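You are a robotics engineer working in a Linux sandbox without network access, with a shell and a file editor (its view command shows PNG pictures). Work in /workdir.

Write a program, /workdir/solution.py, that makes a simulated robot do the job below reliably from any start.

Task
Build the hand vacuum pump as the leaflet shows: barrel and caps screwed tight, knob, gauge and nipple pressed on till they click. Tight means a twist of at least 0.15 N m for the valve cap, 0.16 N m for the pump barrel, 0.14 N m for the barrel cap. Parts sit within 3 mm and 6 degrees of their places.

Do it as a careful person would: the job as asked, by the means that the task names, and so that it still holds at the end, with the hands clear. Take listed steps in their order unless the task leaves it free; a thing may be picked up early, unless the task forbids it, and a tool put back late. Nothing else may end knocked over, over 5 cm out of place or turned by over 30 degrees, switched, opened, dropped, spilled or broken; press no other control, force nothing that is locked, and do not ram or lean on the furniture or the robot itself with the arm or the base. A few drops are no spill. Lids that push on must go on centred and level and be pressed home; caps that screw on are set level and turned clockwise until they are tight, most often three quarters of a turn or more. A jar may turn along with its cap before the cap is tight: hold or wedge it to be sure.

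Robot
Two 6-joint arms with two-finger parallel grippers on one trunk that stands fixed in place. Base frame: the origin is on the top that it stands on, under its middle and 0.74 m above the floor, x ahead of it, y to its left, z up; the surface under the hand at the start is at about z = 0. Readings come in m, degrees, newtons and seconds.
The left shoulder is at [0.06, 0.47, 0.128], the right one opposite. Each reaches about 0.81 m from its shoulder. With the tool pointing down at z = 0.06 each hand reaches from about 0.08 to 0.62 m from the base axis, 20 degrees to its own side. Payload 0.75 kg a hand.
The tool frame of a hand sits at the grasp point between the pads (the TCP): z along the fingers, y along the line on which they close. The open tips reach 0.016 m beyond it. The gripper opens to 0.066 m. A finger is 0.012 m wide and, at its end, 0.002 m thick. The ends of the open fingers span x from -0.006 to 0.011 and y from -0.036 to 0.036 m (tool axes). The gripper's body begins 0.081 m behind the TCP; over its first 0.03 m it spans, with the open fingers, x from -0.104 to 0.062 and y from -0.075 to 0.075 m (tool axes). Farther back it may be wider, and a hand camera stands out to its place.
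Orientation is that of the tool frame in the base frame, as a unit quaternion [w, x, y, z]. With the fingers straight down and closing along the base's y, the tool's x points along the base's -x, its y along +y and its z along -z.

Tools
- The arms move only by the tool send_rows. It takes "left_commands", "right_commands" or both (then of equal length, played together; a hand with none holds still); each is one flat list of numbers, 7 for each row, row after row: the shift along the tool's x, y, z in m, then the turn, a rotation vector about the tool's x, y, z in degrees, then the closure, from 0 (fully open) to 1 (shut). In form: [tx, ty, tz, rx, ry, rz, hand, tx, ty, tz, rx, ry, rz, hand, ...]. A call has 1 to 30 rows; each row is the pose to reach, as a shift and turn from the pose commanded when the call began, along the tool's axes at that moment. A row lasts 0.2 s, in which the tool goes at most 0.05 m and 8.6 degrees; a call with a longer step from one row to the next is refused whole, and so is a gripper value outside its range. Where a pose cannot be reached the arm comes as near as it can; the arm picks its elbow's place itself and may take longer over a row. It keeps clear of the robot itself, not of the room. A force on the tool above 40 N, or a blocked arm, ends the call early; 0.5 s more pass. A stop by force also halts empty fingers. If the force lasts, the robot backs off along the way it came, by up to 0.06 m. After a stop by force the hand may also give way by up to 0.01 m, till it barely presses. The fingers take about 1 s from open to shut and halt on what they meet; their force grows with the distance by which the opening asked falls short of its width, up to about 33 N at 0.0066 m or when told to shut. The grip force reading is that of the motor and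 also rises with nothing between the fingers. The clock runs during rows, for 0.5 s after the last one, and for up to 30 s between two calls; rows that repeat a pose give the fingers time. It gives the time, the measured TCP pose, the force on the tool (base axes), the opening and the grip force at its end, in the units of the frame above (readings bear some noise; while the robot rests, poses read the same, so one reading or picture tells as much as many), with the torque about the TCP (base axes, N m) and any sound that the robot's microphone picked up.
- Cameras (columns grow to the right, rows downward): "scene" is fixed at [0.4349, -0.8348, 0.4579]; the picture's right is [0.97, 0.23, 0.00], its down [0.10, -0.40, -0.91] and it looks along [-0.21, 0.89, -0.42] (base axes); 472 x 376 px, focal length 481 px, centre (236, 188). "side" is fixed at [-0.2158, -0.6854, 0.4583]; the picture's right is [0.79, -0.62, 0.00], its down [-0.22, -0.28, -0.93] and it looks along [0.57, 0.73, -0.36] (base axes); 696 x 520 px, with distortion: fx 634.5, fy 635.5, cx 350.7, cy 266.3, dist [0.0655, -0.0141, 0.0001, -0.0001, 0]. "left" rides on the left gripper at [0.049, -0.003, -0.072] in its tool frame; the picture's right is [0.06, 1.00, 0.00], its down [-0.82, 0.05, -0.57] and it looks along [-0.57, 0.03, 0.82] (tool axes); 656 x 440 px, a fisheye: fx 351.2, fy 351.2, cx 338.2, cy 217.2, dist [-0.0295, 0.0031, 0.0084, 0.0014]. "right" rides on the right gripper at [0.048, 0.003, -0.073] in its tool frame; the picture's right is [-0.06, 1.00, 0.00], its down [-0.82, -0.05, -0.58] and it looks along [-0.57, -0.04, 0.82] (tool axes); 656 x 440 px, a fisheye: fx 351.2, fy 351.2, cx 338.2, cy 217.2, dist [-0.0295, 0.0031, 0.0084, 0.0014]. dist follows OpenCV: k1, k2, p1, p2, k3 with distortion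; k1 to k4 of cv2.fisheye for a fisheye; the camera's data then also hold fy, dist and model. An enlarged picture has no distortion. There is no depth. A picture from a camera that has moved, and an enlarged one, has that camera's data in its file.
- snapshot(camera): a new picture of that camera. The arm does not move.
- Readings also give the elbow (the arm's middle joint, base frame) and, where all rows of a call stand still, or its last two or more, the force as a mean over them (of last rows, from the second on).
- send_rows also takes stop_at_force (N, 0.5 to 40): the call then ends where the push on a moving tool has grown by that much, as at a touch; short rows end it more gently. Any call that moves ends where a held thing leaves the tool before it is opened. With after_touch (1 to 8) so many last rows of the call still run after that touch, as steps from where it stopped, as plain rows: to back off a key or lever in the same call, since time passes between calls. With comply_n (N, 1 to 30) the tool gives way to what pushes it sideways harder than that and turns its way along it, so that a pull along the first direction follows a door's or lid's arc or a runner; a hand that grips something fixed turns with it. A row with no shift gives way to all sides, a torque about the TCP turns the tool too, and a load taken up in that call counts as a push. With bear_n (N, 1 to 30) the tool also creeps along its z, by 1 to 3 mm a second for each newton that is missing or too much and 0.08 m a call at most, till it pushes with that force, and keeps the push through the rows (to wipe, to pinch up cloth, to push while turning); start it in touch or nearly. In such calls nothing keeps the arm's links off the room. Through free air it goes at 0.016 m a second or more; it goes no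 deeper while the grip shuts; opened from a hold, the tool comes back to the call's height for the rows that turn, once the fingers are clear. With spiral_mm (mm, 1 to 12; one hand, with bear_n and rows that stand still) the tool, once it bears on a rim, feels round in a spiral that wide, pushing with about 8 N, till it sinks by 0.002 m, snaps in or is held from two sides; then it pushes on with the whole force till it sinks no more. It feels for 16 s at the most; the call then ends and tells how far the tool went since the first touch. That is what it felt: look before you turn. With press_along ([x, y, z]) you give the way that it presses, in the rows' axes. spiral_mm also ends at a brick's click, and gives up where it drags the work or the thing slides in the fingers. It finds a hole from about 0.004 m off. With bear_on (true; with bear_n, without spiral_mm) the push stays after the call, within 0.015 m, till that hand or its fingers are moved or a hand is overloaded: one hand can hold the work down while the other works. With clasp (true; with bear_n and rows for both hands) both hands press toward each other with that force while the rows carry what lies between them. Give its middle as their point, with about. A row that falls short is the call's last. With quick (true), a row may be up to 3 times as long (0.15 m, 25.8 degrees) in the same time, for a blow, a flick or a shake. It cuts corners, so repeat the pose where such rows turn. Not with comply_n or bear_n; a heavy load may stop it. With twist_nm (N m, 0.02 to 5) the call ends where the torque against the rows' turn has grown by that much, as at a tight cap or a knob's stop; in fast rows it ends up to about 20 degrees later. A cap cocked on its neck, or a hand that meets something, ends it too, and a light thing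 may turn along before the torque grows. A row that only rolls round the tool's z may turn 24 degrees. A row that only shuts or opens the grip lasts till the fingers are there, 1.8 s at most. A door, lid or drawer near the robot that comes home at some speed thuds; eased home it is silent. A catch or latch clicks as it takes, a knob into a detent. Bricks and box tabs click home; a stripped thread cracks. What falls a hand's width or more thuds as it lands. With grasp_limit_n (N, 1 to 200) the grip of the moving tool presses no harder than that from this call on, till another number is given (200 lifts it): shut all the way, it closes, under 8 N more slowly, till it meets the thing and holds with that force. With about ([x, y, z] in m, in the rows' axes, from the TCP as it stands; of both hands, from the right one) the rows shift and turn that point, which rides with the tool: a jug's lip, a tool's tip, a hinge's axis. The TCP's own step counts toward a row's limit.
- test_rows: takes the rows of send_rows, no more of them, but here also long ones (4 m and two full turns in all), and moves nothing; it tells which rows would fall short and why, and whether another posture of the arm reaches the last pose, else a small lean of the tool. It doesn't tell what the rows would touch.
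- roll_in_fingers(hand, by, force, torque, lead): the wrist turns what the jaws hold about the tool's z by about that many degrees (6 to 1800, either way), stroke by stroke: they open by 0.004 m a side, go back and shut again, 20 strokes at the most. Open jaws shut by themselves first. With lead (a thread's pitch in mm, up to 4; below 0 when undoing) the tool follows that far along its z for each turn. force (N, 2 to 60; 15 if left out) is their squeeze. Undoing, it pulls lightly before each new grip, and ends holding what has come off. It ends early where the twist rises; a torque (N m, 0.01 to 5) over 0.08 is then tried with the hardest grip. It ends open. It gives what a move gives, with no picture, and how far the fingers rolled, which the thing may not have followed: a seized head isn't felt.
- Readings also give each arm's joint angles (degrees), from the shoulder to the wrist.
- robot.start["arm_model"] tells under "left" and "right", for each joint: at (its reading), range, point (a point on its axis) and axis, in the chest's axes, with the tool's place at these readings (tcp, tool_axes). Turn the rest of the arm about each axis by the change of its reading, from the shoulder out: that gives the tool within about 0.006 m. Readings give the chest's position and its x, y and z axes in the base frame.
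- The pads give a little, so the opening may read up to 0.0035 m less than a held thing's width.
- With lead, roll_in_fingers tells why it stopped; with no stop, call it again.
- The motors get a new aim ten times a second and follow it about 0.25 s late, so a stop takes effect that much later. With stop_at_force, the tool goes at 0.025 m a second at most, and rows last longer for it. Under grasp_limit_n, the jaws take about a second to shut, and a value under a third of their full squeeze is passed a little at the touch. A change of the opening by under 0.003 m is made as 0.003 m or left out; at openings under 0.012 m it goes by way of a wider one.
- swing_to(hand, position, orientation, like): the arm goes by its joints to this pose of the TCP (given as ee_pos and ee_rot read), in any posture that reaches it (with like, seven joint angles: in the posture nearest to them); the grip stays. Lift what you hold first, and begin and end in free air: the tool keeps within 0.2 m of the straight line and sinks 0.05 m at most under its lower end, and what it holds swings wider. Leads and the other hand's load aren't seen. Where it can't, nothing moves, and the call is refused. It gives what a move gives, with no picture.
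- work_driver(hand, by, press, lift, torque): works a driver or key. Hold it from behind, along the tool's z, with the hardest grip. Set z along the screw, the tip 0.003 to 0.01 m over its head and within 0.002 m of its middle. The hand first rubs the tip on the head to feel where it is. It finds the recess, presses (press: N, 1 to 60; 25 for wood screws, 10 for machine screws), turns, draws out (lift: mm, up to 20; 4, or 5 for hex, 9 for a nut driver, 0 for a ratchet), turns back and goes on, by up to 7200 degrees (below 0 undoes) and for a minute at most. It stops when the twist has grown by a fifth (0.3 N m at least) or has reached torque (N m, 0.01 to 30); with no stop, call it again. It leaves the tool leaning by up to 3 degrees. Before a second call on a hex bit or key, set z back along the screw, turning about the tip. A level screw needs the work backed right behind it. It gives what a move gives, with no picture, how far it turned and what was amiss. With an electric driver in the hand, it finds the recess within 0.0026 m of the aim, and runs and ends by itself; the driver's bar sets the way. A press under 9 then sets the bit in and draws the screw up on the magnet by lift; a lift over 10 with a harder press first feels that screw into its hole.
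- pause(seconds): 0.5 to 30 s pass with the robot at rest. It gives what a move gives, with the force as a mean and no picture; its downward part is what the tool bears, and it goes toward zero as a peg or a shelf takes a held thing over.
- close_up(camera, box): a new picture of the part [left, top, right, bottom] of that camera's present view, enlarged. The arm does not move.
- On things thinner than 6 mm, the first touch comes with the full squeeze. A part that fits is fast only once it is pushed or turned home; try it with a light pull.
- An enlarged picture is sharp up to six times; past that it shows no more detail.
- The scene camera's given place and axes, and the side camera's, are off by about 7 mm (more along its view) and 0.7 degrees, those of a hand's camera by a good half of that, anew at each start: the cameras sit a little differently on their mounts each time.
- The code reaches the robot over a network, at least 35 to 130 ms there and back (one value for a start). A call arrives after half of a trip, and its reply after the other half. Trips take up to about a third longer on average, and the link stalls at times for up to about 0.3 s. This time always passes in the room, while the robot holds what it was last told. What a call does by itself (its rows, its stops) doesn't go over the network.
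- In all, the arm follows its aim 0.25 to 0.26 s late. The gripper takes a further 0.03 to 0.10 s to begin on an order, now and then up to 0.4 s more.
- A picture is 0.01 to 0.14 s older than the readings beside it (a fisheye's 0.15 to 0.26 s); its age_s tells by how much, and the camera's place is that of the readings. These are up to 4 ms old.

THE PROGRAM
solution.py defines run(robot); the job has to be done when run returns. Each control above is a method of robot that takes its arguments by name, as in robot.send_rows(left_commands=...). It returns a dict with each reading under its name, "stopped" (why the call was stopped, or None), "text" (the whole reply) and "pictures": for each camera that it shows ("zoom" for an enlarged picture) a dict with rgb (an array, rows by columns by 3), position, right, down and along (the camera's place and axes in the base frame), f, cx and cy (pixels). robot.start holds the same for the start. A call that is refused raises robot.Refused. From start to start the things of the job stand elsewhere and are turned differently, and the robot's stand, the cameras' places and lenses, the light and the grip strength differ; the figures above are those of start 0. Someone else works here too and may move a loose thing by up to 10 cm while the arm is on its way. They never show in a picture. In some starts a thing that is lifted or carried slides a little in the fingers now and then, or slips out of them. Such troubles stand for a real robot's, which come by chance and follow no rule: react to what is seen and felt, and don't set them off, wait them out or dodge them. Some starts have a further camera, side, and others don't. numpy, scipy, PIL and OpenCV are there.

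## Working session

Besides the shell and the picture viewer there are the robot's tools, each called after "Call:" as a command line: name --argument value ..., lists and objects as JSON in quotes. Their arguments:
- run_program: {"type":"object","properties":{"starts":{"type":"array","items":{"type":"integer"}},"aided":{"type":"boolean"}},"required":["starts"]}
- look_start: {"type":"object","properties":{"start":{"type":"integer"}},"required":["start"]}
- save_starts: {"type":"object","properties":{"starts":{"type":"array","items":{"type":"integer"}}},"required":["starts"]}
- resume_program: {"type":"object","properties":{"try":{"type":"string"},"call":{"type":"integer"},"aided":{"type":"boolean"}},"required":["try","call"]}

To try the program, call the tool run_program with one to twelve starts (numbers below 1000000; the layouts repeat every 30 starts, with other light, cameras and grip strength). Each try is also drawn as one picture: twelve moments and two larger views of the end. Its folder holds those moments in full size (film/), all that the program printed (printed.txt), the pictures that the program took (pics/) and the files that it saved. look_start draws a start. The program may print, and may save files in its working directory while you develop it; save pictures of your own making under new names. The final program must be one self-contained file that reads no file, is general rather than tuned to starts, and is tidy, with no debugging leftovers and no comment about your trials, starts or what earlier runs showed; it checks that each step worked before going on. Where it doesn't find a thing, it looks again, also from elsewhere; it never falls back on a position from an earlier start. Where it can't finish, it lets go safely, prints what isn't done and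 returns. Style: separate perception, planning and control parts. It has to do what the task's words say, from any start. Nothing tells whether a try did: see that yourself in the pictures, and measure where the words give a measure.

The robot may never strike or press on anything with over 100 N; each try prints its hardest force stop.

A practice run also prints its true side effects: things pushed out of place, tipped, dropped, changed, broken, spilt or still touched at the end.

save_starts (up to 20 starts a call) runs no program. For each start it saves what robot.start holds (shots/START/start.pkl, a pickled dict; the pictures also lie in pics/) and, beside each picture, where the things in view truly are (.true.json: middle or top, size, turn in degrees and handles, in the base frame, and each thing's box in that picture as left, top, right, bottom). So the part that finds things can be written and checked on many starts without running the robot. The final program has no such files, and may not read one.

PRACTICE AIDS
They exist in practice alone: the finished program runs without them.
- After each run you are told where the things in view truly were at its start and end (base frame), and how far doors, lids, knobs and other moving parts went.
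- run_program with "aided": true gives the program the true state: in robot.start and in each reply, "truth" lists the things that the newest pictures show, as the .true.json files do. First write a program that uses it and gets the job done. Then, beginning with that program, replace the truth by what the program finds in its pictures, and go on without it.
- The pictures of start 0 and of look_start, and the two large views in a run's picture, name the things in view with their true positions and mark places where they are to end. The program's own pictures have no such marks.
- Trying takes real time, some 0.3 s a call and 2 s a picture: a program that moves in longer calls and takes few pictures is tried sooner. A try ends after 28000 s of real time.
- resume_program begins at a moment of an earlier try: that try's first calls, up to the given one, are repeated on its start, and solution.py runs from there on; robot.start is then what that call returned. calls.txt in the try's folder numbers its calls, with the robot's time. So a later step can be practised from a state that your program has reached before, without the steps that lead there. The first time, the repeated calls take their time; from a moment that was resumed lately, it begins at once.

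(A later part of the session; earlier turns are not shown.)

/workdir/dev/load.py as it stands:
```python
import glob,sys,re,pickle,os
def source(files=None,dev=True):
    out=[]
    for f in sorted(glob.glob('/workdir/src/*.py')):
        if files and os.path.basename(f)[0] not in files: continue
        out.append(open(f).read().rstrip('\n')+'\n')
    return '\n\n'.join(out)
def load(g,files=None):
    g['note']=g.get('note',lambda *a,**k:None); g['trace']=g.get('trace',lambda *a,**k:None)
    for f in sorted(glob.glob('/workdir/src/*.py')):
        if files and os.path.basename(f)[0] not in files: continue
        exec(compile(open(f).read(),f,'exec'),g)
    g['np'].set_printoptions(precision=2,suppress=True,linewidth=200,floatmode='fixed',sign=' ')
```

```bash
cd /workdir; cat src/e_planning.py
```

```text
# ======================================================================================
# Planning
# ======================================================================================

TURNS = np.arange(-160, 161, 10) * DEG      # of the hand's azimuth from the arm's bearing
PITCHES = np.array([0, 8, 15, 22, 30, 38, 45, -15, -25, -35]) * DEG
WAYS = list(itertools.product(SIDES, PITCHES))
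LEANS = np.linspace(-45, 40, 11) * DEG      # the pitches with which fallen parts are handled
AROUND = np.arange(0, 360, 18) * DEG


def hand_poses(positions, azimuths, pitches):
    axes = hand_axes(np.ravel(azimuths), pitches)
    positions = np.reshape(positions, (-1, 3))
    poses = np.tile(np.eye(4), (max(len(axes), len(positions)), 1, 1))
    poses[:, :3, :3], poses[:, :3, 3] = axes, positions
    return poses


def grip_poses(part, bottom, azimuths, pitch):
    """Tool poses that grip an upright part whose bottom is at this point."""
    middle = bottom + UP * (part.grip_height + fingertip_drop(pitch))
    return backed(hand_poses(middle, azimuths, pitch), PAD)


def fallen_grips(item, along, azimuths, pitch, depth):
    """Tool poses that grip a fallen item so far along its axis, with the fingertips at most so deep under that."""
    x, y, z = apply(item.pose, UP * along)
    tips = max(z - depth, item.lowest + 3.5 * MM)
    return backed(hand_poses((x, y, tips + fingertip_drop(pitch)), azimuths, pitch), PAD)


def held_pose(tool, item):
    """How an item sits in fingers that shut on it at this tool pose: midway, and along their pads or square to them."""
    local = Body(item.shape, inv(tool) @ item.pose)
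    axes = hand_axes(0, np.arctan2(-local.axis[0], -local.axis[2])).T
    if abs(local.axis[1]) > 0.7:
        axes = leaning(np.sign(local.axis[1]) * np.pi / 2, np.pi / 2)
    return pose(local.middle * [1, 0, 1] - axes[:, 2] * item.shape.height / 2, axes)


def way_out(part, pitch):
    """How far the open hand backs away from a grip till its fingertips are over the part."""
    return (part.shape.height - part.grip_height) / np.cos(pitch)


def spread_over(tools, points):
    """Points of the tool frame in the base frame, for each of several tool poses."""
    return points @ np.swapaxes(tools[:, :3, :3], 1, 2) + tools[:, None, :3, 3]


def headroom(points, pillars, margins):
    """For each set of points, how far it stays above the trays' rims and the pillars that it passes within a margin."""
    room = points[..., 2].min(1) - TRAY_RIM
    for x, y, radius, top in pillars:
        over = np.hypot(points[..., 0] - x, points[..., 1] - y) < radius + margins[:, None]
        room = np.minimum(room, np.where(over, points[..., 2] - top, np.inf).min(1))
    return room


def trespass(chain, tools, points, surroundings):
    """How far the hand or the elbow goes to where the leaflet's stand, which leans back, or a wall may be."""
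    return np.maximum.reduce([(points[..., 0] - 0.7 * points[..., 2]).max(1) - surroundings.front,
                              points[..., 0].max(1) - 0.66, abs(points[..., 1]).max(1) - 0.575,
                              chain.elbow_swing(tools) - 0.06, np.zeros(len(tools))])


def strain(chain, tools, opening, surroundings):
    """A cost for each tool pose, which rises near the joints' limits and near things; infinite if it can't be taken."""
    cost, leeway = np.full(len(tools), np.inf), chain.leeway(tools)
    able = leeway > 0
    if able.any():
        tools = tools[able]
        points = spread_over(tools, hand_points(opening))
        room = np.minimum(clearance(points, surroundings.pillars),
                          clearance(chain.forearm_points(tools), surroundings.pillars + [0, 0, 0.035, 0]) + 0.01)
        over_rims = points[:, hand_points(opening)[:, 2] < -40 * MM, 2].min(1) - TRAY_RIM
        cost[able] = (0.6 * ramp(leeway[able], 12 * DEG, 0) ** 2 + 3 * ramp(room, 20 * MM, 0) ** 2
                      + 3 * ramp(over_rims, 10 * MM, 0) ** 2
                      + (trespass(chain, tools, points, surroundings) / (20 * MM)) ** 2
                      + np.where((room < 3 * MM) | (points[..., 2].min(1) < MM), np.inf, 0))
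    return cost


def share_in_view(view, tools, points):
    """For each tool pose, the share of the points that the camera of this view would show."""
    local = (points - tools[:, None, :3, 3]) @ tools[:, :3, :3]
    return view.shows(apply(view.tool, local)).mean(1)


def rate_handling(chain, part, grips, pitch, lift, surroundings):
    """What it costs to come to each of the grips, to leave it and to lift the part."""
    away = way_out(part, pitch) + 30 * MM
    stations = [grips, backed(grips, away / 2), backed(grips, away),
                raised(grips, lift), backed(raised(grips, lift), 30 * MM)]
    return strain(chain, np.concatenate(stations), part.opening, surroundings).reshape(len(stations), -1).max(0)


def rate_grips(chain, part, bottom, pitch, lift, surroundings):
    """Grips on an upright part from all sides, and their costs."""
    grips = grip_poses(part, bottom, chain.bearing(bottom) + TURNS, pitch)
    return grips, rate_handling(chain, part, grips, pitch, lift, surroundings) + 0.05 * TURNS ** 2


def rate_standing(chain, part, bottom, pitch, surroundings):
    """The cost and the azimuth of the best grip on a part that stands free."""
    grips, costs = rate_grips(chain, part, bottom, pitch, 25 * MM, surroundings)
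    return costs.min(), azimuth_of(grips[costs.argmin()])


def rate_fitting(chain, lens, step, pitch, scene, item):
    """The cost and the azimuth of the best grip at a step's site, where the camera should see much of the foot."""
    lift = step.clear - step.rest + 8 * MM
    grips, costs = rate_grips(chain, step.part, scene.site(step, step.rest)[:3, 3], pitch, lift,
                              scene.surroundings(item, step))
    shares = share_in_view(lens, raised(grips, lift), apply(scene.calibration.foot, Foot.SPREAD))
    costs += 1.5 * (1 - shares) ** 2 + 2 * (shares < 0.15) + (pitch / (35 * DEG)) ** 2
    return costs.min(), azimuth_of(grips[costs.argmin()])


@dataclass
class Screwing:
    """Clockwise strokes from the first azimuth down to the last; the hand comes and goes at the entry."""
    cost: float
    way: tuple
    first: float
    last: float
    entry: float


@dataclass
class Transfer:
    """An arm takes a part, or its ends, with a grip.  It fits it at an azimuth, or else releases it in a pose."""
    cost: float
    way: tuple
    part: Part
    grip: np.ndarray
    azimuth: float = None
    release: np.ndarray = None


class Planner:
    """Chooses a way, which is an arm and a pitch of its hand, for each action; ways that failed are shunned."""

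    def __init__(self, scene, lenses):
        self.scene, self.lenses, self.chains = scene, lenses, scene.calibration.chains
        self.failures, self.way = collections.Counter(), None

    def choose(self, plans, task):
        best = min(plans, key=lambda plan: plan.cost + self.failures[plan.way], default=None)
        if best is None or best.cost == np.inf:
            raise Trouble(f"no arm can {task}")
        self.way = best.way
        return best

    def shun_last_way(self):
        self.failures[self.way] += 1
        self.way = None

    def free_stands(self, part, item=None):
        pillars = self.scene.surroundings(item).pillars
        return [stand for stand in self.scene.stands
                if clearance(stand[None, None], pillars)[0] > part.shape.radius + 15 * MM]

    def fittings(self, step, item=None):
        return {(side, pitch): rate_fitting(self.chains[side], self.lenses[side], step, pitch, self.scene, item)
                for side, pitch in WAYS}

    def transfer(self, step, item):
        """The next move of an upright part toward its site.  If no arm gets it there well, it goes to a stand."""
        part, surroundings, detour = item.part, self.scene.surroundings(item), 1.5

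        def standing_at(bottom):
            return {(side, pitch): rate_standing(self.chains[side], part, bottom, pitch, surroundings)
                    for side, pitch in WAYS}

        def cost(way, takes, gives):
            return takes[way][0] + gives[way][0] + 0.4 * way[1] ** 2

        takes, fits = standing_at(item.pose[:3, 3]), self.fittings(step, item)
        grips = {way: grip_poses(part, item.pose[:3, 3], takes[way][1], way[1])[0] for way in WAYS}
        plans = [Transfer(cost(way, takes, fits), way, part, grips[way], azimuth=fits[way][1]) for way in WAYS]
        if min(plan.cost for plan in plans) > min(fits.values())[0] + detour:
            for stand in self.free_stands(part, item):
                there = standing_at(stand)
                onward = min(cost(way, there, fits) for way in WAYS) + detour
                plans += [Transfer(cost(way, takes, there) + onward, way, part, grips[way],
                                   release=pose(stand, leaning(there[way][1], 0))) for way in WAYS]
        return self.choose(plans, f"bring the {part.name} to its place")

    def release(self, side, load, rests, surroundings):
        """The cost and the pose with which a load is best let go, so that it settles in one of the rests.
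        Each is a stand, a tilt and the further costs for leaning toward the azimuths around."""
        options, pitches = [(np.inf, None)], np.linspace(LEANS[0], LEANS[-1], 35)
        tilts = np.arccos(np.clip((hand_axes(0, pitches) @ load.axis)[:, 2], -1, 1))
        for stand, tilt, onward in rests:
            miss, pitch = min(zip(abs(tilts - tilt) + 0.01 * abs(pitches), pitches))
            if miss < 18 * DEG:
                body = Body(load.shape, pose(axes=hand_axes(0, pitch)) @ load.pose)
                grounded = pose(-body.middle * [1, 1, 0] - UP * body.lowest) @ body.pose
                poses = np.array([pose(stand, leaning(azimuth - body.azimuth, 0)) @ grounded for azimuth in AROUND])
                tools = poses @ inv(load.pose)
                short = max(0, stand[2] + 3.5 * MM + fingertip_drop(pitch) - apply(tools[0], UP * PAD)[2])
                costs = rate_handling(self.chains[side], load.part, raised(tools, short), pitch, 25 * MM, surroundings)
                costs += onward + (miss / (13 * DEG)) ** 2 + (short / (8 * MM)) ** 2
                options.append((costs.min(), poses[costs.argmin()]))
        return min(options, key=lambda option: option[0])

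    def rests(self, part, item=None):
        """Where a part may be put: upright, or lying so that a second move can stand it up."""
        surroundings = self.scene.surroundings(item)
        for stand in self.free_stands(part, item):
            lying = [Body(part.shape, part.shape.resting(stand, azimuth, part.lying)) for azimuth in AROUND]
            onward = [rate_handling(chain, part, np.vstack([fallen_grips(body, part.waists[0], body.azimuth + turn, pitch,
                                                                         9 * MM) for body in lying]),
                                    pitch, 25 * MM, surroundings)
                      for chain in self.chains.values() for turn, pitch in ((0, LEANS[0]), (np.pi, LEANS[-1]))]
            yield from ((stand, 0, 0), (stand, part.lying, 2 + np.min(onward, axis=0)))

    def takes(self, item):
        """The ways to take a fallen item: by its waist, or by its ends if it is short."""
        part, surroundings = item.part, self.scene.surroundings(item)
        azimuths = AROUND if item.axis[2] < -0.99 else item.azimuth + np.array([0, np.pi])
        holds = [(part, along, azimuths, depth, (9 - depth / MM) / 10 + 0.5 * rank)
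                 for rank, along in enumerate(part.waists) for depth in np.array([9, 5, 1.5]) * MM]
        if abs(item.axis[2]) < 0.6 and part.shape.height < 50 * MM:
            holds.append((part.ends, part.shape.height / 2, azimuths + np.pi / 2, 9 * MM, 0.5))
        for (hold, along, azimuths, depth, extra), side, pitch in itertools.product(holds, SIDES, LEANS):
            grips = fallen_grips(item, along, azimuths, pitch, depth)
            costs = rate_handling(self.chains[side], hold, grips, pitch, 25 * MM, surroundings) + extra + 0.2 * pitch ** 2
            yield from (Transfer(costs[k], (side, pitch), hold, grips[k]) for k in costs.argsort()[:2])

    def righting(self, item):
        """The next move of a fallen item toward standing upright, by a change of the hand's pitch."""
        rests, plans = list(self.rests(item.part, item)), []
        for take in sorted(self.takes(item), key=lambda take: take.cost)[:60]:
            if take.cost < min([plan.cost + self.failures[plan.way] for plan in plans], default=np.inf):
                load = replace(item, pose=held_pose(take.grip, item))
                cost, release = self.release(take.way[0], load, rests, self.scene.surroundings(item))
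                plans.append(replace(take, cost=take.cost + cost, release=release))
        return self.choose(plans, f"stand the {item.part.name} up")

    def putting_back(self, side, load):
        _, release = self.release(side, load, self.rests(load.part), self.scene.surroundings())
        if release is None:
            raise Trouble(f"there is no room to put the {load.part.name} down")
        return release

    def pressing(self, step):
        """How shut fingers best press on a part at its site."""
        plans = [Transfer(cost, way, step.part.top, None, azimuth)
                 for way, (cost, azimuth) in self.fittings(replace(step, part=step.part.top)).items()]
        return self.choose(plans, f"press on the {step.part.name}")

    def screwing(self, step):
        bottom, surroundings, plans = self.scene.site(step, step.rest)[:3, 3], self.scene.surroundings(step=step), []
        for side, pitch in itertools.product(SIDES, PITCHES[:4]):
            chain = self.chains[side]
            grips, entries = rate_grips(chain, step.part, bottom, pitch, 0, surroundings)
            costs = strain(chain, grips, step.part.opening, surroundings)
            for first, last in itertools.combinations(range(len(TURNS))[::-1], 2):
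                entry = last + entries[last:first + 1].argmin()
                cost = costs[last:first + 1].max() + entries[entry] + 3 / (TURNS[first] - TURNS[last]) + 4 * pitch
                plans.append(Screwing(cost, (side, pitch), *chain.bearing(bottom) + TURNS[[first, last, entry]]))
        return self.choose(plans, f"turn the {step.part.name}")


def plan_route(chain, start, goal, points, surroundings, step=30 * MM):
    """Poses from start to goal: up, over what is in the way, and down, on the best of several detours."""
    ends = np.array([[*tool[:3, 3], wrapped(azimuth_of(tool) - chain.bearing(tool[:3, 3])), pitch_of(tool)]
                     for tool in (start, goal)])
    difference = ends[1] - ends[0]
    routes = []
    for detour in itertools.product((0, -0.05, 0.05, -0.11, 0.11, -0.2, 0.2), repeat=2):
        length = norm(difference[:3]) + 1.5 * norm(detour)
        shares = np.linspace(0, 1, int(max(length / step, norm(difference[3:]) / (6 * DEG))) + 3)
        bulge = np.sin(np.pi * shares)
        path = ends[0] + shares[:, None] * difference
        path[:, :2] += bulge[:, None] * detour
        tools = hand_poses(path[:, :3], path[:, 3] + chain.bearing(path[:, :3]), path[:, 4])
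        margins = 3 * MM + 15 * MM * np.minimum(1, 3 * bulge)
        needed = np.maximum(0, margins - headroom(spread_over(tools, points), surroundings.pillars, margins))
        rise = np.maximum.reduce([needed, np.r_[needed[1:], 0], np.r_[0, needed[:-1]]])
        rise = np.minimum(np.maximum.accumulate(rise), np.maximum.accumulate(rise[::-1])[::-1])
        tools[:, 2, 3] += rise
        shortfall = max(0, min(0, chain.leeway(start)) - chain.leeway(tools).min())
        beyond = trespass(chain, tools, spread_over(tools, points), surroundings)
        fault = 10 * shortfall + 20 * (beyond.max() - beyond[[0, -1]].max())
        routes.append((length + 2 * rise.max() + fault, shortfall, tools))
        if len(routes) == 1 and not fault and rise.max() < 0.05:
            break
    _, shortfall, tools = min(routes, key=lambda route: route[0])
    if shortfall > 8 * DEG:
        raise Trouble("no way for the arm was found")
    return [*tools[0 if tools[0, 2, 3] > start[2, 3] + MM else 1:-1], tools[-1], goal]


def plan_lookout(chain, lens, points, turns, pitch, heights, surroundings):
    """A pose that shows the points well, turned from the arm's bearing by one of the turns; or None."""
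    middle = points.mean(0)
    way = heading(chain.bearing(middle))
    positions = np.array([middle * [1, 1, 0] + way * ahead + np.cross(UP, way) * aside + UP * height
                          for ahead in np.arange(-0.28, 0.15, 0.035) for aside in np.arange(-0.175, 0.18, 0.035)
                          for height in heights])
    tools = np.vstack([hand_poses(positions, chain.bearing(positions) + turn, pitch) for turn in turns])
    shares = share_in_view(lens, tools, points)
    tools, shares = tools[shares > 0.6], shares[shares > 0.6]
    if not len(tools):
        return None
    costs = (strain(chain, tools, FULL_OPENING, Surroundings(surroundings.pillars + [0, 0, 0.01, 0.02], surroundings.front))
             - shares + 1.5 * norm(tools[:, :3, 3] - middle, axis=1))
    return tools[costs.argmin()] if costs.min() < 0.5 else None
```

```bash
cd /workdir; cat src/f_control.py
```

```text
# ======================================================================================
# Control
# ======================================================================================

class Arm:
    """Moves one arm.  Tool poses are the true ones; only the rows are in the frame of the readings."""
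    STIFFNESS = np.array([100, 265, 227, 60, 60, 10.4])     # N m per radian

    def __init__(self, robot, side, calibration):
        self.robot, self.side, self.calibration = robot, side, calibration
        self.chain = calibration.chains[side]
        self.load = None            # the item in the fingers, with its pose in the tool frame
        self.heard_snap = False
        self.take_in(robot.start)
        self.command = self.read_tool
        self.closure = float(np.clip(1 - self.opening / FULL_OPENING, 0, 1))

    def take_in(self, reply):
        w, x, y, z = reply[f"{self.side}_ee_rot"]
        self.read_tool = pose(reply[f"{self.side}_ee_pos"], Rotation.from_quat([x, y, z, w]).as_matrix())
        self.read_joints = self.chain.joints(self.read_tool)
        self.opening = reply[f"{self.side}_gripper_width"]
        self.twist = -np.dot(reply[f"{self.side}_torque"], self.read_tool[:3, 2])
        self.heard_snap |= "snap" in str(reply.get("heard"))
        self.force = np.array(reply[f"{self.side}_force"])  #DEV

    @property
    def joints(self):
        return self.read_joints + self.calibration.offsets(self.side)

    @property
    def tool(self):
        return self.chain.forward(self.joints)[0]

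    @property
    def is_empty(self):
        return self.opening < 2.5 * MM

    @property
    def slack(self):
        """How far friction holds each joint back; the shoulder's grows with the arm's reach."""
        reach = norm((backed(self.read_tool, self.chain.hand)[:3, 3] - self.chain.shoulder)[:2])
        return np.array([0.26, 1.4 * reach, 0.44, 0.03, 0.07, 0.22]) * DEG

    def view(self, picture):
        return self.calibration.place(View(picture, self.side, self.read_joints, self.read_tool, self.opening))

    def call(self, control, **arguments):
        try:
            return getattr(self.robot, control)(**arguments)
        except self.robot.Refused as refusal:
            raise Trouble(f"the robot refused a call: {refusal}")

    def wait(self, seconds=0.5):
        self.take_in(self.call("pause", seconds=seconds))

    def look(self):
        self.wait()
        return self.view(self.call("snapshot", camera=self.side)["pictures"][self.side])

    def look_closely(self, view, points):
        """An enlarged picture of the part of the present view in which these points lie."""
        pixels = view.pixels(points)
        size = np.clip(1.25 * np.ptp(pixels, axis=0).max(), 110, view.size[1])
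        corner = np.clip((pixels.min(0) + pixels.max(0) - size) / 2, 0, view.size - size)
        box = [int(value) for value in (*corner, *(corner + size))]
        return self.view(self.call("close_up", camera=self.side, box=box)["pictures"]["zoom"])

    def send(self, commands, **options):
        """Plays poses as rows, in as many calls as it takes.  Gives the reason of a stop, or None."""
        rows = []
        for first, last in zip([self.command, *commands], commands):
            shift, turn = np.split(motion_vector(inv(first) @ last), 2)
            only_rolls = norm(turn[:2]) < 0.1 * DEG and norm(shift) < 0.5 * MM
            count = int(max(norm(shift) / 0.045, norm(turn) / ((23 if only_rolls else 8.3) * DEG))) + 1
            rows += [between(first, last, (k + 1) / count) for k in range(count)]
        for batch in (rows[k:k + 30] for k in range(0, len(rows), 30)):
            steps = [motion_vector(inv(self.command) @ row) for row in batch]
            numbers = [float(value) for six in steps for value in (*six[:3], *six[3:] / DEG, self.closure)]
            reply = self.call("send_rows", **{f"{self.side}_commands": numbers}, **options)
            self.take_in(reply)
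            self.command = self.read_tool if reply["stopped"] else batch[-1]
            if self.load and (self.is_empty or "left the tool" in str(reply["stopped"])):
                raise Surprise(f"the {self.load.part.name} slipped out of the fingers")
            if reply["stopped"]:
                return reply["stopped"]
        return None

    def follow(self, tools, free=np.inf, push=0.0, **options):
        """Goes through poses, leading each joint by its slack and by what a push downward (N) bends it.
        A miss under the free distance tells of free air; it then corrects the belief about the commanded pose."""
        path, slack = np.vstack([self.joints, self.chain.joints(np.array(tools))]), self.slack
        if abs(np.diff(path, axis=0)).max() > 90 * DEG:
            raise Trouble("the arm can't follow this path")
        lead = np.clip(np.diff(path, axis=0) * len(tools) / (0.04 * DEG), -1, 1) * slack
        bend = self.chain.forward(path[-1])[1][2] * -push / self.STIFFNESS
        commands = path[1:] + lead + bend - self.calibration.offsets(self.side)
        expected = self.read_joints
        for command in commands:
            expected = np.clip(expected, command - slack, command + slack)
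        stop = self.send([self.chain.forward(command)[0] for command in commands], **options)
        if not stop and distance(self.tool, tools[-1]) < free:
            self.command = self.chain.forward(commands[-1] + 0.5 * (self.read_joints - expected))[0]
        return stop

    def glide(self, goal, step=4 * MM, **options):
        """Goes slowly and straight to a pose nearby."""
        start = self.tool
        shift, turn = np.split(motion_vector(inv(start) @ goal), 2)
        count = int(max(norm(shift), 0.1 * norm(turn)) / step) + 1
        stop = self.follow([between(start, goal, (k + 1) / count) for k in range(count)], **options)
        note('   glide', self.side, (self.tool - goal)[:3, 3] / MM, rotation_vector(self.tool[:3, :3] @ goal[:3, :3].T) / DEG, 'z %.1f' % (self.tool[2, 3] / MM), 'F', self.force, stop or '')  #DEV
        return stop

    def approach(self, goal):
        """Goes along the fingers to a pose, in ever shorter steps, each of which mends the error of the last."""
        start = self.tool
        stations = [backed(goal, way) for way in np.array([40, 24, 12, 5]) * MM if way < distance(start, goal) - 3 * MM]
        for station in stations + [goal]:
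            for _ in range(3):
                stop = self.glide(station)
                if stop or distance(self.tool, station) < (2.5 if station is goal else 6) * MM:
                    break
            if stop or distance(self.tool, station) > 6 * MM:
                self.glide(start, free=0)
                raise Trouble("the fingers met something")

    def press(self, above, force, floor=0.0):
        """Pushes down on the plumb line of a pose for as long as the hand sinks and is over the floor."""
        aim = above.copy()
        while True:
            height = self.tool[2, 3]
            self.follow([raised(aim, height - aim[2, 3] - depth) for depth in (MM, 2 * MM)], free=0, push=force)
            note('   press', force, 'z %.1f' % (self.tool[2, 3] / MM), (self.tool - above)[:2, 3] / MM, 'F', self.force, 'w %.1f' % (self.opening / MM), self.heard_snap)  #DEV
            aim[:2, 3] += 0.6 * (above - self.tool)[:2, 3]
            if self.tool[2, 3] > height - MM or self.tool[2, 3] < floor:
                return

    def press_till_snap(self, above, forces, floor):
        for force in forces:
            if not self.heard_snap and self.tool[2, 3] > floor:
                self.press(above, force, floor)

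    def turn_till(self, twist, tools):
        """Goes through poses one by one; tells if the twist against the turn passed this on the way."""
        for tool in tools:
            self.follow([tool], free=0)
            note('    tighten %.0f %.2f' % (azimuth_of(self.tool) / DEG, self.twist))  #DEV
            if self.twist > twist:
                return True
        return False

    def set_opening(self, opening):
        self.closure = float(np.clip(1 - opening / FULL_OPENING, 0, 1))
        self.send([self.command])

    def grip(self, part):
        """Shuts the fingers; tells if they hold something as wide as the part."""
        self.set_opening(0)
        return -5 * MM < self.opening - part.grip_width < 3 * MM

    def let_go(self, part):
        """Stops pushing and opens the fingers."""
        self.glide(raised(self.tool, 0.5 * MM), free=0)
        self.load = None
        self.set_opening(part.opening)

    def back_off(self, part):
        self.glide(backed(self.tool, way_out(part, pitch_of(self.tool)) + 25 * MM), step=7 * MM)

    def lower(self, bottom, heights):
        """Lowers the load through heights over a pose till something bears it."""
        for height in heights:
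            goal = raised(bottom, height) @ inv(self.load.pose)
            self.glide(goal, free=3.5 * MM)
            if (self.tool - goal)[2, 3] > 4.5 * MM:
                break


class Arms:
    """Takes the arms through free air, one at a time."""

    def __init__(self, robot, scene):
        self.scene, self.parked = scene, set()
        self.by_side = {side: Arm(robot, side, scene.calibration) for side in SIDES}
        self.active = None

    def __getitem__(self, side):
        return self.by_side[side]

    def __iter__(self):
        return iter(self.by_side.values())

    def travel(self, arm, goal):
        points = hand_points(arm.opening)
        points = np.vstack([points, arm.load.hull()]) if arm.load else points
        stop = arm.follow(plan_route(arm.chain, arm.tool, goal, points, self.scene.surroundings()))
        note('move', arm.side, goal[:3, 3] / MM, 'az %.0f' % (azimuth_of(goal) / DEG), (arm.tool - goal)[:3, 3] / MM)  #DEV
        if stop or distance(arm.tool, goal) > 25 * MM:
            raise Trouble(f"the {arm.side} arm didn't get where it was sent")

    def park(self, arm):
        if arm not in self.parked:
            self.travel(arm, pose((0.28, 0.45 * arm.chain.outward, 0.26), hand_axes(0, 0)))
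            self.parked.add(arm)

    def move(self, arm, goal):
        for other in self:
            if other is not arm:
                self.park(other)
        self.parked.discard(arm)
        self.active = arm
        self.travel(arm, goal)
```

```bash
cd /workdir; sed -n 1,240p src/g_job.py
```

```text
# ======================================================================================
# Looking about
# ======================================================================================

FAIR_MATCH, GOOD_MATCH = 0.5, 0.63


class Watch:
    """Takes the hands' cameras to where they see well, and keeps the scene up to date."""

    def __init__(self, arms, scene, start):
        self.arms, self.scene, self.calibration = arms, scene, scene.calibration
        self.lenses = {arm.side: arm.view(start["pictures"][arm.side]) for arm in arms}

    def look_from(self, arm, tool):
        self.arms.move(arm, tool)
        if arm.closure > 0 and not arm.load:
            arm.set_opening(FULL_OPENING)
        return arm.look()

    def sweep(self, arm):
        """Views of the arm's half of the table."""
        outward = arm.chain.outward
        for y in (0.04, 0.15, 0.26, 0.37, 0.48):
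            yield self.look_from(arm, pose((0.28, y * outward, 0.23), hand_axes(-outward * np.pi / 2, -8 * DEG)))

    def lookouts(self, points):
        """Views of some points from several sides, each by the nearer arm if it can."""
        middle = points.mean(0)
        for turn in np.array([0, 80, -80]) * DEG:
            for arm in sorted(self.arms, key=lambda arm: norm(middle - arm.chain.shoulder)):
                tool = plan_lookout(arm.chain, self.lenses[arm.side], points, [turn], -8 * DEG,
                                    middle[2] + np.array([0.11, 0.15, 0.2]), self.scene.surroundings())
                if tool is not None:
                    yield self.look_from(arm, tool)
                    break

    def views_around(self, place, reach):
        """Views of what lies within reach of a place, if there is one, and then of the whole table."""
        if place is not None:
            yield from self.lookouts(place[:3, 3] * [1, 1, 0] + 0.01 * UP + spokes(reach, reach) * reach)
        for side in reversed(SIDES):
            yield from self.sweep(self.arms[side])

    def measure(self, view, shape, guess, shifts, blockers=()):
        """Fits a round body near a guessed pose, give or take the level shifts (mm), in the view and then in an
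        enlarged picture.  It changes its tilt only if that matches clearly better.  Gives the body and its match."""
        model, yaw = Body(shape, pose()), 0.01 + 10 * np.sin(tilt_of(guess))
        level = adjoint(inv(guess) @ pose(Body(shape, guess).middle, leaning(azimuth_of(guess), 0)))
        priors = [level @ spread_of(shifts, (tilt, tilt, yaw)) @ level.T for tilt in (0.25, 6)]
        roughs = [fit_outline(view, model, guess, prior, (5, 3.5, 2.2, 1.5), blockers) for prior in priors]
        if not roughs[0].length:
            return Body(shape, guess), 0.0
        close = self.arms[view.side].look_closely(view, np.vstack([Body(shape, rough.pose).hull() for rough in roughs]))
        bodies = [Body(shape, fit_outline(close, model, guess, prior, (2, 1.2, 0.7, 0.5), blockers, rough.pose).pose)
                  for prior, rough in zip(priors, roughs)]
        matches = [resemblance(close, body, blockers) for body in bodies]
        best = int(matches[1] > matches[0] + 0.15)
        trace('examine', view=close, pose=bodies[best].pose, guess=guess, shifts=shifts, radius=shape.radius, height=shape.height, match=matches)  #DEV
        return bodies[best], matches[best]

    def examine(self, view, shape, guesses, shifts, blockers=()):
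        """Measures near one guess after the other till it matches well; a later one has to match clearly better."""
        best, best_match = self.measure(view, shape, guesses[0], shifts, blockers)
        for guess in guesses[1:]:
            if best_match < GOOD_MATCH:
                body, match = self.measure(view, shape, guess, shifts, blockers)
                note('    other guess %.2f against %.2f' % (match, best_match), (body.middle - best.middle) / MM)  #DEV
                if match > best_match + 0.12:
                    best, best_match = body, match
        return best, best_match

    def see_foot(self, view):
        """Updates the calibration from the foot in this view, wherever it stands; tells if it was seen."""
        foot, prior = self.scene.foot, 4 * self.calibration.doubt(view) + spread_of(2, 0.3)
        load, fits = self.arms[view.side].load, []
        blockers = [Body(load.shape, view.tool @ load.pose)] if load else []

        def good_fits():
            return [fit for fit in fits if fit.support > 0.33 and fit.length > 150]

        if self.calibration.knows_foot:
            fits.append(fit_outline(view, foot, self.calibration.foot, prior, (8, 4, 2, 1, 0.5), blockers))
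        if not good_fits():
            note('foot lost', [(round(f.support, 2), f.length) for f in fits])  #DEV
            fits += [fit_outline(view, foot, guess, prior + spread_of((20, 20, 0), (0, 0, 10)),
                                 (20, 12, 8, 4, 2, 1, 0.5), blockers) for guess in search_foot(view)]
        if good_fits():
            self.calibration.update(view, max(good_fits(), key=lambda fit: fit.support))
        else: note('FOOT NOT SEEN')  #DEV
        return bool(good_fits())

    def find_foot(self):
        place = self.calibration.foot if self.calibration.knows_foot else None
        if not any(map(self.see_foot, self.views_around(place, 0.12))):
            raise Trouble("the pump's foot wasn't found")

    def see_site(self, view):
        """Takes the foot's place from this view above all, for work at one of its sites."""
        before = apply(self.calibration.foot, Foot.SPREAD)
        self.calibration.loosen_foot(MM, 0.3 * DEG)
        if not self.see_foot(view):
            self.find_foot()
            raise Trouble("the pump's foot was out of sight")
        if norm(apply(self.calibration.foot, Foot.SPREAD) - before, axis=1).max() > 15 * MM:
            raise Surprise("the pump's foot had moved")

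    def see_load(self, view):
        """Measures how the load sits in the fingers, in which it may have slid down."""
        load = self.arms[view.side].load
        guesses = [raised(view.tool @ load.pose, -slide) for slide in np.array([0, 6, 12]) * MM]
        body, match = self.examine(view, load.shape, guesses, (2.5, 1, 2.5))
        change = motion_vector(inv(view.tool @ load.pose) @ body.pose); note('in hand', load.part.name, 'match %.2f' % match, change[:3] / MM, change[3:5] / DEG)  #DEV
        if match > FAIR_MATCH:
            load.pose = inv(view.tool) @ body.pose

    def calibrate(self, arm):
        """Looks at the foot with the wrist in several postures."""
        for turn, pitch in ((-135, 0), (-70, -12), (0, 25), (0, -15), (70, 12), (135, 0)):
            tool = plan_lookout(arm.chain, self.lenses[arm.side], apply(self.calibration.foot, Foot.SPREAD),
                                [turn * DEG], pitch * DEG, (0.15, 0.2, 0.25), self.scene.surroundings())
            if tool is not None:
                self.see_foot(self.look_from(arm, tool))
            else: note('no lookout', turn, pitch)  #DEV
        c = self.calibration; note('state', arm.side, c.offsets(arm.side) / DEG, c.state[c.MOUNT[arm.side]][:3] / MM, c.state[c.MOUNT[arm.side]][3:] / DEG, 'foot', c.state[24:26] / MM, c.state[26] / DEG)  #DEV

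    def spot_standing(self, view):
        """Seeks all lost parts upright beside the foot, and looks closely at each likely place."""
        ground = Ground(view, TRAY_FLOOR, MM)
        places = [pose(tile) for tile in ground.tiles()]
        candidates = [(score, part, body) for part in dict.fromkeys(item.part for item in self.scene.lost())
                      for score, body in ground.search(part.shape, places)[:8]]
        for score, part, body in sorted(candidates, key=lambda candidate: -candidate[0]):
            if self.scene.lost(part) and self.scene.air_under(body) > -TRAY_RIM:
                _, match = self.measure(view, part.shape, body.pose, (6, 6, 2.5), self.scene.bodies())
                note('candidate', part.name, 'score %.2f match %.2f' % (score, match), body.pose[:3, 3] / MM, nearest_truth(body))  #DEV
                if match > GOOD_MATCH:
                    item = self.scene.lost(part)[0]
                    item.pose, item.lost = body.pose, False

    def is_illusion(self, view, body):
        """Whether a body would be inside something, or would hide something that is in plain sight."""
        return self.scene.is_taken(body) or any(
            body.hides(other.spots(view.eye).points, view.eye).mean() > 0.5
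            and self.measure(view, other.shape, other.pose, (6, 6, 2.5))[1] > GOOD_MATCH for other in self.scene.bodies())

    def spot_stray(self, view, item):
        """Seeks a lost item however it stands or lies; tells if it was found."""
        found = []
        for rough in search_stray(Ground(view, TRAY_FLOOR, MM), item.part, self.scene):
            for axis in (rough.axis, -rough.axis):
                body, match = self.measure(view, item.shape, rough.turned_to(axis).pose, (6, 6, 5), self.scene.bodies())
                if match > FAIR_MATCH: note('stray', item.part.name, 'match %.2f' % match, body.middle / MM, body.axis, nearest_truth(body))  #DEV
                if match > GOOD_MATCH:
                    found.append((match + 0.03 * axis[2], body))
        for _, body in sorted(found, key=lambda entry: -entry[0]):
            if not self.is_illusion(view, body):
                item.pose, item.lost = plausible_pose(body, view), False
                return True
            note('illusion', body.middle / MM)  #DEV
        return False

    def survey(self):
        """Finds the foot, calibrates both arms on it, and takes stock of the parts."""
        self.find_foot()
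        for side in reversed(SIDES):
            self.calibrate(self.arms[side])
            for view in self.sweep(self.arms[side]):
                self.spot_standing(view)
                if not self.scene.lost():
                    break
        self.scene.stands = [item.pose[:3, 3] for item in self.scene.found()]
        self.scene.front = max([stand[0] + 0.03 for stand in self.scene.stands], default=self.scene.front)

    def locate(self, part):
        """The part of this kind that is nearest to the foot.  One that has gone astray is sought first."""
        for item in self.scene.lost(part):
            if item.pose is not None or not self.scene.found(part):
                if not any(self.spot_stray(view, item) for view in self.views_around(item.pose, 0.09)):
                    raise Trouble(f"the {part.name} wasn't found")
        return min(self.scene.found(part), key=lambda item: norm(item.middle - self.calibration.foot[:3, 3]))

    def confirm(self, arm, item):
        """Measures anew where an item is; it has to be about where it was."""
        view, before = arm.look(), Body(item.shape, item.pose)
        _, body = Ground(view, item.lowest, MM).best_near(item.shape, item.pose)
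        body, match = self.measure(view, item.shape, body.pose, (6, 6, 2.5), self.scene.bodies(item))
        note('confirm', item.part.name, 'match %.2f' % match, (body.pose - item.pose)[:3, 3] / MM, body.pose[:3, 3] / MM, 'tilt %.1f' % (tilt_of(body.pose) / DEG), nearest_truth(body))  #DEV
        item.lost = match < FAIR_MATCH
        if not item.lost:
            item.pose = plausible_pose(body, view)
        if item.lost or norm(item.middle - before.middle) > 15 * MM or item.axis @ before.axis < np.cos(14 * DEG):
            raise Surprise(f"the {item.part.name} wasn't where it had been")

    def inspect(self, step, expected, limit):
        """Tells if a part is seen to sit level at its site, lower than the limit.  If it isn't even past the
        site's rim, it counts as a loose part again."""
        fitted, askew, entered = self.scene.fitted(step), None, False
        heights = [expected, *(at for at in np.arange(step.home, step.rim + MM, 6 * MM) if abs(at - expected) > 3 * MM)]
        around = step if step.fastening in ("screw", "click") else None
        hull = Body(fitted.shape, self.scene.site(step, expected)).hull()
        convincing = FAIR_MATCH if step.part is PISTON else GOOD_MATCH      # only the piston's rod shows
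        for view in itertools.chain([self.arms.active.look()], self.lookouts(hull)):
            self.see_foot(view)
            blockers = [body for body in self.scene.bodies(step=around) if body.shape is not fitted.shape]
            body, match = self.examine(view, fitted.shape, [self.scene.site(step, at) for at in heights],
                                       (1.5, 1.5, 3), blockers)
            *aside, height = (body.pose - self.scene.site(step, 0))[:3, 3]
            note('CHECK', step.part.name, 'match %.2f' % match, np.array([*aside, height - expected]) / MM, 'tilt %.1f' % (tilt_of(body.pose) / DEG), nearest_truth(body))  #DEV
            if match > convincing and body.upright and norm(aside) < 4 * MM and height < step.entered:
                fitted.pose[2, 3], entered = height, True
                if height < limit:
                    return True
            elif match > GOOD_MATCH:
                askew = plausible_pose(body, view)
        if not entered:
            self.scene.unfit(step, askew)
        return False


# ======================================================================================
# The job
# ======================================================================================

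ATTEMPTS = 8                    # at each step
HOME = 2.5 * MM                 # how much too high a part that is home may seem
LEAD = 2 * MM / (360 * DEG)     # of the threads
TIGHT = 0.26                    # N m beyond the twist with which a thread runs
PECKS = np.vstack([np.zeros((2, 3)), heading(np.array([0, 180, 90, 270]) * DEG) * 1.5 * MM,
                   heading(np.array([45, 225, 135, 315]) * DEG) * 2.8 * MM])


class Builder:
    """Carries out the leaflet's steps."""

    def __init__(self, robot):
        self.scene = Scene(Calibration({side: Chain(robot.start, side) for side in SIDES}))
        self.arms = Arms(robot, self.scene)
        self.watch = Watch(self.arms, self.scene, robot.start)
        self.planner = Planner(self.scene, self.watch.lenses)
```

```bash
cd /workdir; sed -n 240,470p src/g_job.py; cat dev/harness.py dev/slip.py dev/build.py
```

```text
        self.planner = Planner(self.scene, self.watch.lenses)

    @property
    def clicked(self):
        return any(arm.heard_snap for arm in self.arms)

    def pick(self, arm, item, plan):
        relative, away = inv(item.pose) @ plan.grip, way_out(plan.part, pitch_of(plan.grip))
        arm.set_opening(plan.part.opening)
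        self.arms.move(arm, backed(plan.grip, away + 30 * MM))
        self.watch.confirm(arm, item)
        arm.glide(backed(item.pose @ relative, away + 10 * MM))
        self.watch.confirm(arm, item)
        arm.approach(item.pose @ relative)
        if not arm.grip(plan.part):
            item.lost = True
            arm.let_go(plan.part)
            arm.back_off(plan.part)
            raise Trouble(f"the {item.part.name} wasn't gripped")
        note('gripped', item.part.name, '%.1f' % (arm.opening / MM))  #DEV
        self.scene.items.remove(item)
        arm.load = replace(item, pose=held_pose(arm.tool, item))
        arm.glide(raised(arm.tool, 21 * MM + max(0, -self.scene.air_under(item))))

    def release(self, arm):
        """Opens the fingers and backs away.  Gives the item, which is lost till it is seen to have settled."""
        part, place = arm.load.part, arm.tool @ arm.load.pose
        arm.let_go(part)
        item = self.scene.drop(part, place)
        arm.back_off(part)
        return item

    def set_down(self, arm, place):
        self.arms.move(arm, backed(raised(place, 8 * MM) @ inv(arm.load.pose), 30 * MM))
        self.watch.see_load(arm.look())
        arm.lower(place, np.array([12, 5, 0, -4, -8]) * MM)
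        item = self.release(arm)
        if item.upright:
            item.pose, item.lost = item.turned_to(UP).pose, False

    def take_bearings(self, arm):
        view = arm.look()
        self.watch.see_site(view)
        self.watch.see_load(view)

    def insert(self, arm, step, azimuth):
        """Brings the load to its site and lowers it till it rests there.  Caught on a rim, it tries again beside."""
        def aim(height, offset=(0, 0, 0)):
            return pose(offset) @ self.scene.site(step, height, azimuth) @ inv(arm.load.pose)

        def height_now():
            return (arm.tool @ arm.load.pose)[2, 3]

        def is_over_site():
            return norm((arm.tool - aim(0))[:2, 3]) < 4.5 * MM

        stations = sorted({*np.arange(step.rest - 2 * MM, step.rim, 7 * MM), step.clear + 2 * MM, step.clear + 5 * MM,
                           *np.arange(step.rim + 2 * MM, step.clear, 7 * MM)}, reverse=True)
        self.arms.move(arm, backed(aim(step.clear + 8 * MM), 30 * MM))
        self.take_bearings(arm)
        arm.glide(aim(step.clear + 10 * MM))
        for attempt, offset in enumerate(PECKS):
            self.take_bearings(arm)
            if arm.chain.leeway(aim(step.rest)) < 0:
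                break
            arm.lower(pose(offset) @ self.scene.site(step, 0, azimuth), [at for at in stations if at < height_now() - MM])
            note('lowered', step.part.name, '%.1f' % (height_now() / MM), 'rest', step.rest / MM)  #DEV
            for force in range(4, 29 if step.fastening == "push" else 9, 4):
                if force > 4 + 2 * attempt and height_now() > step.rim - 2 * MM:
                    break
                arm.press(aim(0, offset), force, aim(step.rest + MM)[2, 3])
                if height_now() < min(step.rest + 3 * MM, step.entered):
                    break
            if height_now() < step.entered and is_over_site():
                note('seated', step.part.name, '%.1f' % (height_now() / MM), 'rest', step.rest / MM, 'attempt', attempt, 'force', force)  #DEV
                return
            note('CAUGHT', step.part.name, '%.1f' % (height_now() / MM), 'rim', step.rim / MM, 'attempt', attempt, 'force', force)  #DEV
            arm.glide(aim(max(height_now(), step.rim - 4 * MM) + 12 * MM), free=6 * MM)
        raise Trouble(f"the {step.part.name} didn't go into its place")

    def seat(self, step):
        """Sets a part at its site: by way of a stand if it has fallen over, or is out of the fitting arm's reach."""
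        for _ in range(5):
            if self.scene.fitted(step) and (self.clicked or self.watch.inspect(step, step.rest, step.entered)):
                return
            item = self.watch.locate(step.part)
            plan = self.planner.transfer(step, item) if item.upright else self.planner.righting(item)
            note('PLAN', step.part.name, plan.way[0], 'cost %.1f pitch %.0f take %.0f' % (plan.cost, plan.way[1] / DEG, azimuth_of(plan.grip) / DEG), 'ENDS' * (plan.part is not step.part), 'give %.0f' % (plan.azimuth / DEG) if plan.release is None else 'release %s tilt %.0f' % (plan.release[:3, 3] / MM, tilt_of(plan.release) / DEG))  #DEV
            arm = self.arms[plan.way[0]]
            self.pick(arm, item, plan)
            if plan.release is not None:
                self.set_down(arm, plan.release)
                continue
            self.insert(arm, step, plan.azimuth)
            if step.fastening == "click":
                arm.press_till_snap(arm.tool, range(8, 25, 4), arm.tool[2, 3] - 6 * MM)
                note('CLICK', step.part.name, arm.heard_snap)  #DEV
            self.release(arm)
        raise Trouble(f"the {step.part.name} didn't stay in its place")

    def press_home(self, step):
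        """Presses a part down with the shut fingertips."""
        plan = self.planner.pressing(step)
        note('PRESS', step.part.name, plan.way[0], plan.way[1] / DEG, plan.azimuth / DEG)  #DEV
        arm, height = self.arms[plan.way[0]], max(step.rest, self.scene.fitted(step).pose[2, 3])

        def touch(at):
            return grip_poses(plan.part, self.scene.site(step, at)[:3, 3], plan.azimuth, plan.way[1])[0]

        arm.set_opening(plan.part.opening)
        self.arms.move(arm, backed(touch(height), 30 * MM))
        self.watch.see_site(arm.look())
        arm.set_opening(0)
        arm.approach(backed(touch(height), 8 * MM))
        arm.glide(touch(height + 3 * MM), free=0)
        arm.press_till_snap(touch(height), (4, 10, 17, 24, 30), touch(step.home - 6 * MM)[2, 3])
        arm.glide(raised(arm.tool, 3 * MM), free=0)
        arm.glide(backed(arm.tool, 30 * MM))
        arm.set_opening(step.part.opening)

    def screw(self, step):
        """Turns a part clockwise, stroke by stroke, till the twist rises well beyond that of its running thread."""
        plan = self.planner.screwing(step)
        (side, pitch), part, turned = plan.way, step.part, 0.0
        note('SCREW', side, 'cost %.1f' % plan.cost, np.array([pitch, plan.first, plan.last, plan.entry]) / DEG)  #DEV
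        arm = self.arms[side]

        def grips(first, last, spacing, lead=0.0):
            azimuths = np.linspace(first, last, int(abs(last - first) / spacing) + 2)[1:]
            heights = np.maximum(step.home, step.rest - LEAD * turned - lead * (first - azimuths))
            return list(grip_poses(part, self.scene.site(step, 0)[:3, 3] + heights[:, None] * UP, azimuths, pitch))

        def azimuth_now():
            middle = (plan.first + plan.last) / 2
            return middle + wrapped(azimuth_of(arm.tool) - middle)

        arm.set_opening(part.opening)
        self.arms.move(arm, backed(grips(plan.entry, plan.entry, 1)[0], way_out(part, pitch) + 25 * MM))
        self.watch.see_site(arm.look())
        arm.approach(grips(plan.entry, plan.entry, 1)[0])
        swing, stroke = (20 * DEG, 10 * DEG) if pitch == 0 else (8 * DEG, 8 * DEG)
        gripped, tight, running = True, False, [0.14]
        while gripped and not tight and turned < 6.5 * 360 * DEG:
            arm.follow(grips(azimuth_now(), plan.first, swing))
            gripped = arm.grip(part)
            while gripped and not tight and azimuth_now() > plan.last + 8 * DEG:
                start = azimuth_now()
                stop = arm.follow(grips(start, plan.last, stroke, LEAD), free=0, twist_nm=0.12)
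                turned += start - azimuth_now()
                note('  stroke', '%.0f' % (turned / DEG), 'twist %.2f' % arm.twist, 'w %.1f' % (arm.opening / MM), (arm.tool - grips(azimuth_now(), azimuth_now(), 1)[0])[:3, 3] / MM, stop)  #DEV
                if not stop:
                    running.append(arm.twist)
                    break
                tight = arm.turn_till(np.median(running) + TIGHT,
                                      grips(azimuth_now(), max(plan.last - 4 * DEG, azimuth_now() - 30 * DEG), 3 * DEG))
                if tight: note('TIGHT', part.name, 'turned %.0f twist %.2f running %.2f' % (turned / DEG, arm.twist, np.median(running)))  #DEV
            arm.set_opening(part.opening)
        arm.follow(grips(azimuth_now(), plan.entry, swing))
        arm.back_off(part)
        if not tight:
            raise Trouble(f"the {part.name} didn't get tight")

    def fasten(self, step):
        """Takes a seated part home, unless it is there already."""
        lies_home = step.rest == step.home and self.scene.fitted(step).pose[2, 3] < step.home + HOME
        if step.fastening == "set" or lies_home or self.clicked:
            return
        (self.screw if step.fastening == "screw" else self.press_home)(step)
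        if not (self.clicked if step.fastening == "click" else self.watch.inspect(step, step.home, step.home + HOME)):
            raise Trouble(f"the {step.part.name} didn't go home")

    def assemble(self, step, after_trouble):
        """Does a step.  After trouble with the barrel, the loose spring under it may have been knocked off."""
        if after_trouble and step.part is BARREL and not self.scene.fitted(step):
            self.assemble(STEPS[STEPS.index(step) - 1], False)
        self.seat(step)
        self.fasten(step)
        self.scene.settle(step)

    def free_hands(self):
        """Puts down what the hands hold, or notes that it has fallen, and opens them."""
        for arm in self.arms:
            if arm.load:
                arm.wait()
                if arm.is_empty:
                    self.scene.drop(arm.load.part, arm.tool @ arm.load.pose)
                    arm.load = None
                else:
                    self.set_down(arm, self.planner.putting_back(arm.side, arm.load))
            if arm.closure == 1:
                arm.set_opening(min(FULL_OPENING, arm.opening + 20 * MM))

    def persist(self, action):
        """Tries an action, which is told whether there has been trouble, till it works."""
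        self.planner.failures.clear()
        for arm in self.arms:
            arm.heard_snap = False
        for attempt in range(ATTEMPTS):
            try:
                self.free_hands()
                return action(attempt > 0)
            except Trouble as trouble:
                note('TROUBLE', trouble)  #DEV
                if not isinstance(trouble, Surprise):
                    self.planner.shun_last_way()
                if attempt == ATTEMPTS - 1:
                    raise

    def withdraw(self):
        for arm in self.arms:
            self.arms.park(arm)


def run(robot):
    builder, undone = Builder(robot), list(STEPS)
    try:
        builder.persist(lambda _: builder.watch.survey())
        while undone:
            builder.persist(functools.partial(builder.assemble, undone[0]))
            undone.pop(0)
    except Trouble as trouble:
        print(f"Stopped, since {trouble}.  Not done: " + ", ".join(step.part.name for step in undone) + ".")
    try:
        builder.persist(lambda _: builder.withdraw())
    except Trouble as trouble:
        print(f"The hands aren't clear, since {trouble}.")


# ---------------- development harness (not part of the final program) ----------------
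import pickle as _pickle, time as _time, traceback as _traceback
np.set_printoptions(precision=2, suppress=True, linewidth=220, floatmode='fixed', sign=' ')
_LOG, _TRACE, _FILE = [], [], []
def note(*a):
    if not _FILE: _FILE.append(open('notes.txt', 'w'))
    print(f'[{len(_LOG) - 1}]', *a, file=_FILE[0], flush=True)
def trace(kind, **k):
    if 'view' in k:
        v = k.pop('view'); k['view'] = {n: x for n, x in vars(v).items() if n != 'rgb'}
    _TRACE.append((kind, len(_LOG) - 1, k))
_view_init = View.__init__
def _view_init2(self, picture, *a):
    _view_init(self, picture, *a); self.call = picture.get('call', 0)
View.__init__ = _view_init2
class _Log:
    def __init__(s, robot):
        s.r = robot; s.start = robot.start; s.Refused = robot.Refused; _LOG.append(('start', {}, s.strip(robot.start)))
    def strip(s, r):
        o = {k: v for k, v in r.items() if k != 'pictures'}
        o['pictures'] = {c: {k: v for k, v in p.items() if k != 'rgb'} for c, p in r.get('pictures', {}).items()}
        return o
    def __getattr__(s, n):
        f = getattr(s.r, n)
        def g(**k):
            t = _time.time(); r = f(**k); o = s.strip(r); o['real'] = _time.time() - t; _LOG.append((n, k, o))
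            for p in r.get('pictures', {}).values(): p['call'] = len(_LOG) - 1
            extra = [l for l in r['text'].split('\n') if l and not l.startswith(('time_s', 'left_', 'right_', 'chest', 'left j', 'right j'))]
            if extra and n not in ('snapshot', 'close_up'): note(n, '>>', ' | '.join(extra))
            return r
        return g
def truth(name):
    for n, k, r in _LOG[::-1]:
        if 'truth' in r and r['pictures']:
            return [(t['centre'], t.get('yaw'), t.get('tilt'), t['foot_top_z']) for t in r['truth'] if t['name'] == name]
_run = run
def run(robot):
    t = _time.time()
    try: _run(_Log(robot))
    except Exception: note(_traceback.format_exc()); print('CRASH')
    finally:
        note('END real %.0f s, cpu %.0f s, sim %s' % (_time.time() - t, _time.process_time(), [r['time_s'] for n, k, r in _LOG if 'time_s' in r][-1]))
        _pickle.dump((_LOG, _TRACE), open('log.pkl', 'wb'))
def nearest_truth(body):
    for n, k, r in _LOG[::-1]:
        if r.get('truth') and r['pictures']:
            t = min([t for t in r['truth'] if 'foot_top_z' in t] or [dict(name='-', centre=[9,9,9], foot_top_z=[0])], key=lambda t: norm(np.array(t['centre']) - body.middle))
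            return 'TRUE %s %s z %.0f tilt %s' % (t['name'], ((body.middle - t['centre']) / MM).round(), t['foot_top_z'][0] / MM, t.get('tilt'))
    return ''
# emulates slips out of the fingers during carries
SLIP_RATE = 0.35
_send, _RNG, _DONE = Arm.send, [], set()
def _send2(self, commands, **options):
    if not _RNG: _RNG.append(np.random.default_rng(int(abs(sum(self.robot.start['left_ee_pos'])) * 1e4) + SLIP_SEED))
    rng = _RNG[0]
    if self.load and len(commands) > 7 and distance(commands[0], commands[-1]) > 0.06 and id(self.load) not in _DONE:
        _DONE.add(id(self.load)); _KEEP.append(self.load)
        if (self.load.part.name, len(self.scene_ref.foot.bodies)) not in _DONE and rng.random() < SLIP_RATE:
            _DONE.add((self.load.part.name, len(self.scene_ref.foot.bodies)))
            k = rng.integers(1, len(commands) + 1)
            _send(self, commands[:k])
            load, self.load = self.load, None
            note('SLIP', load.part.name, k, len(commands), (self.tool @ load.pose)[:3, 3] / MM)
            self.closure = float(np.clip(1 - (self.opening + 6 * MM) / FULL_OPENING, 0, 1)); _send(self, [self.command])
            self.closure = 1.0; _send(self, [self.command])
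            self.load = load
            raise Surprise('slipped (emulated)')
    return _send(self, commands, **options)
_KEEP, SLIP_SEED = [], 0
Arm.send = _send2
_arms_init = Arms.__init__
def _arms_init2(self, robot, scene):
    _arms_init(self, robot, scene)
    for arm in self: arm.scene_ref = scene
Arms.__init__ = _arms_init2
import sys; sys.path.insert(0,'/workdir/dev')
import load,re
s=load.source()
if 'final' in sys.argv:
    s='\n'.join(l for l in s.split('\n') if not l.endswith('#DEV'))
else:
    s+=open('/workdir/dev/harness.py').read()
    for a in sys.argv[1:]: s+='\n'+open(a).read()
compile(s,'solution.py','exec')
open('/workdir/solution.py','w').write(s); print(len(s.split('\n')),'lines')
```

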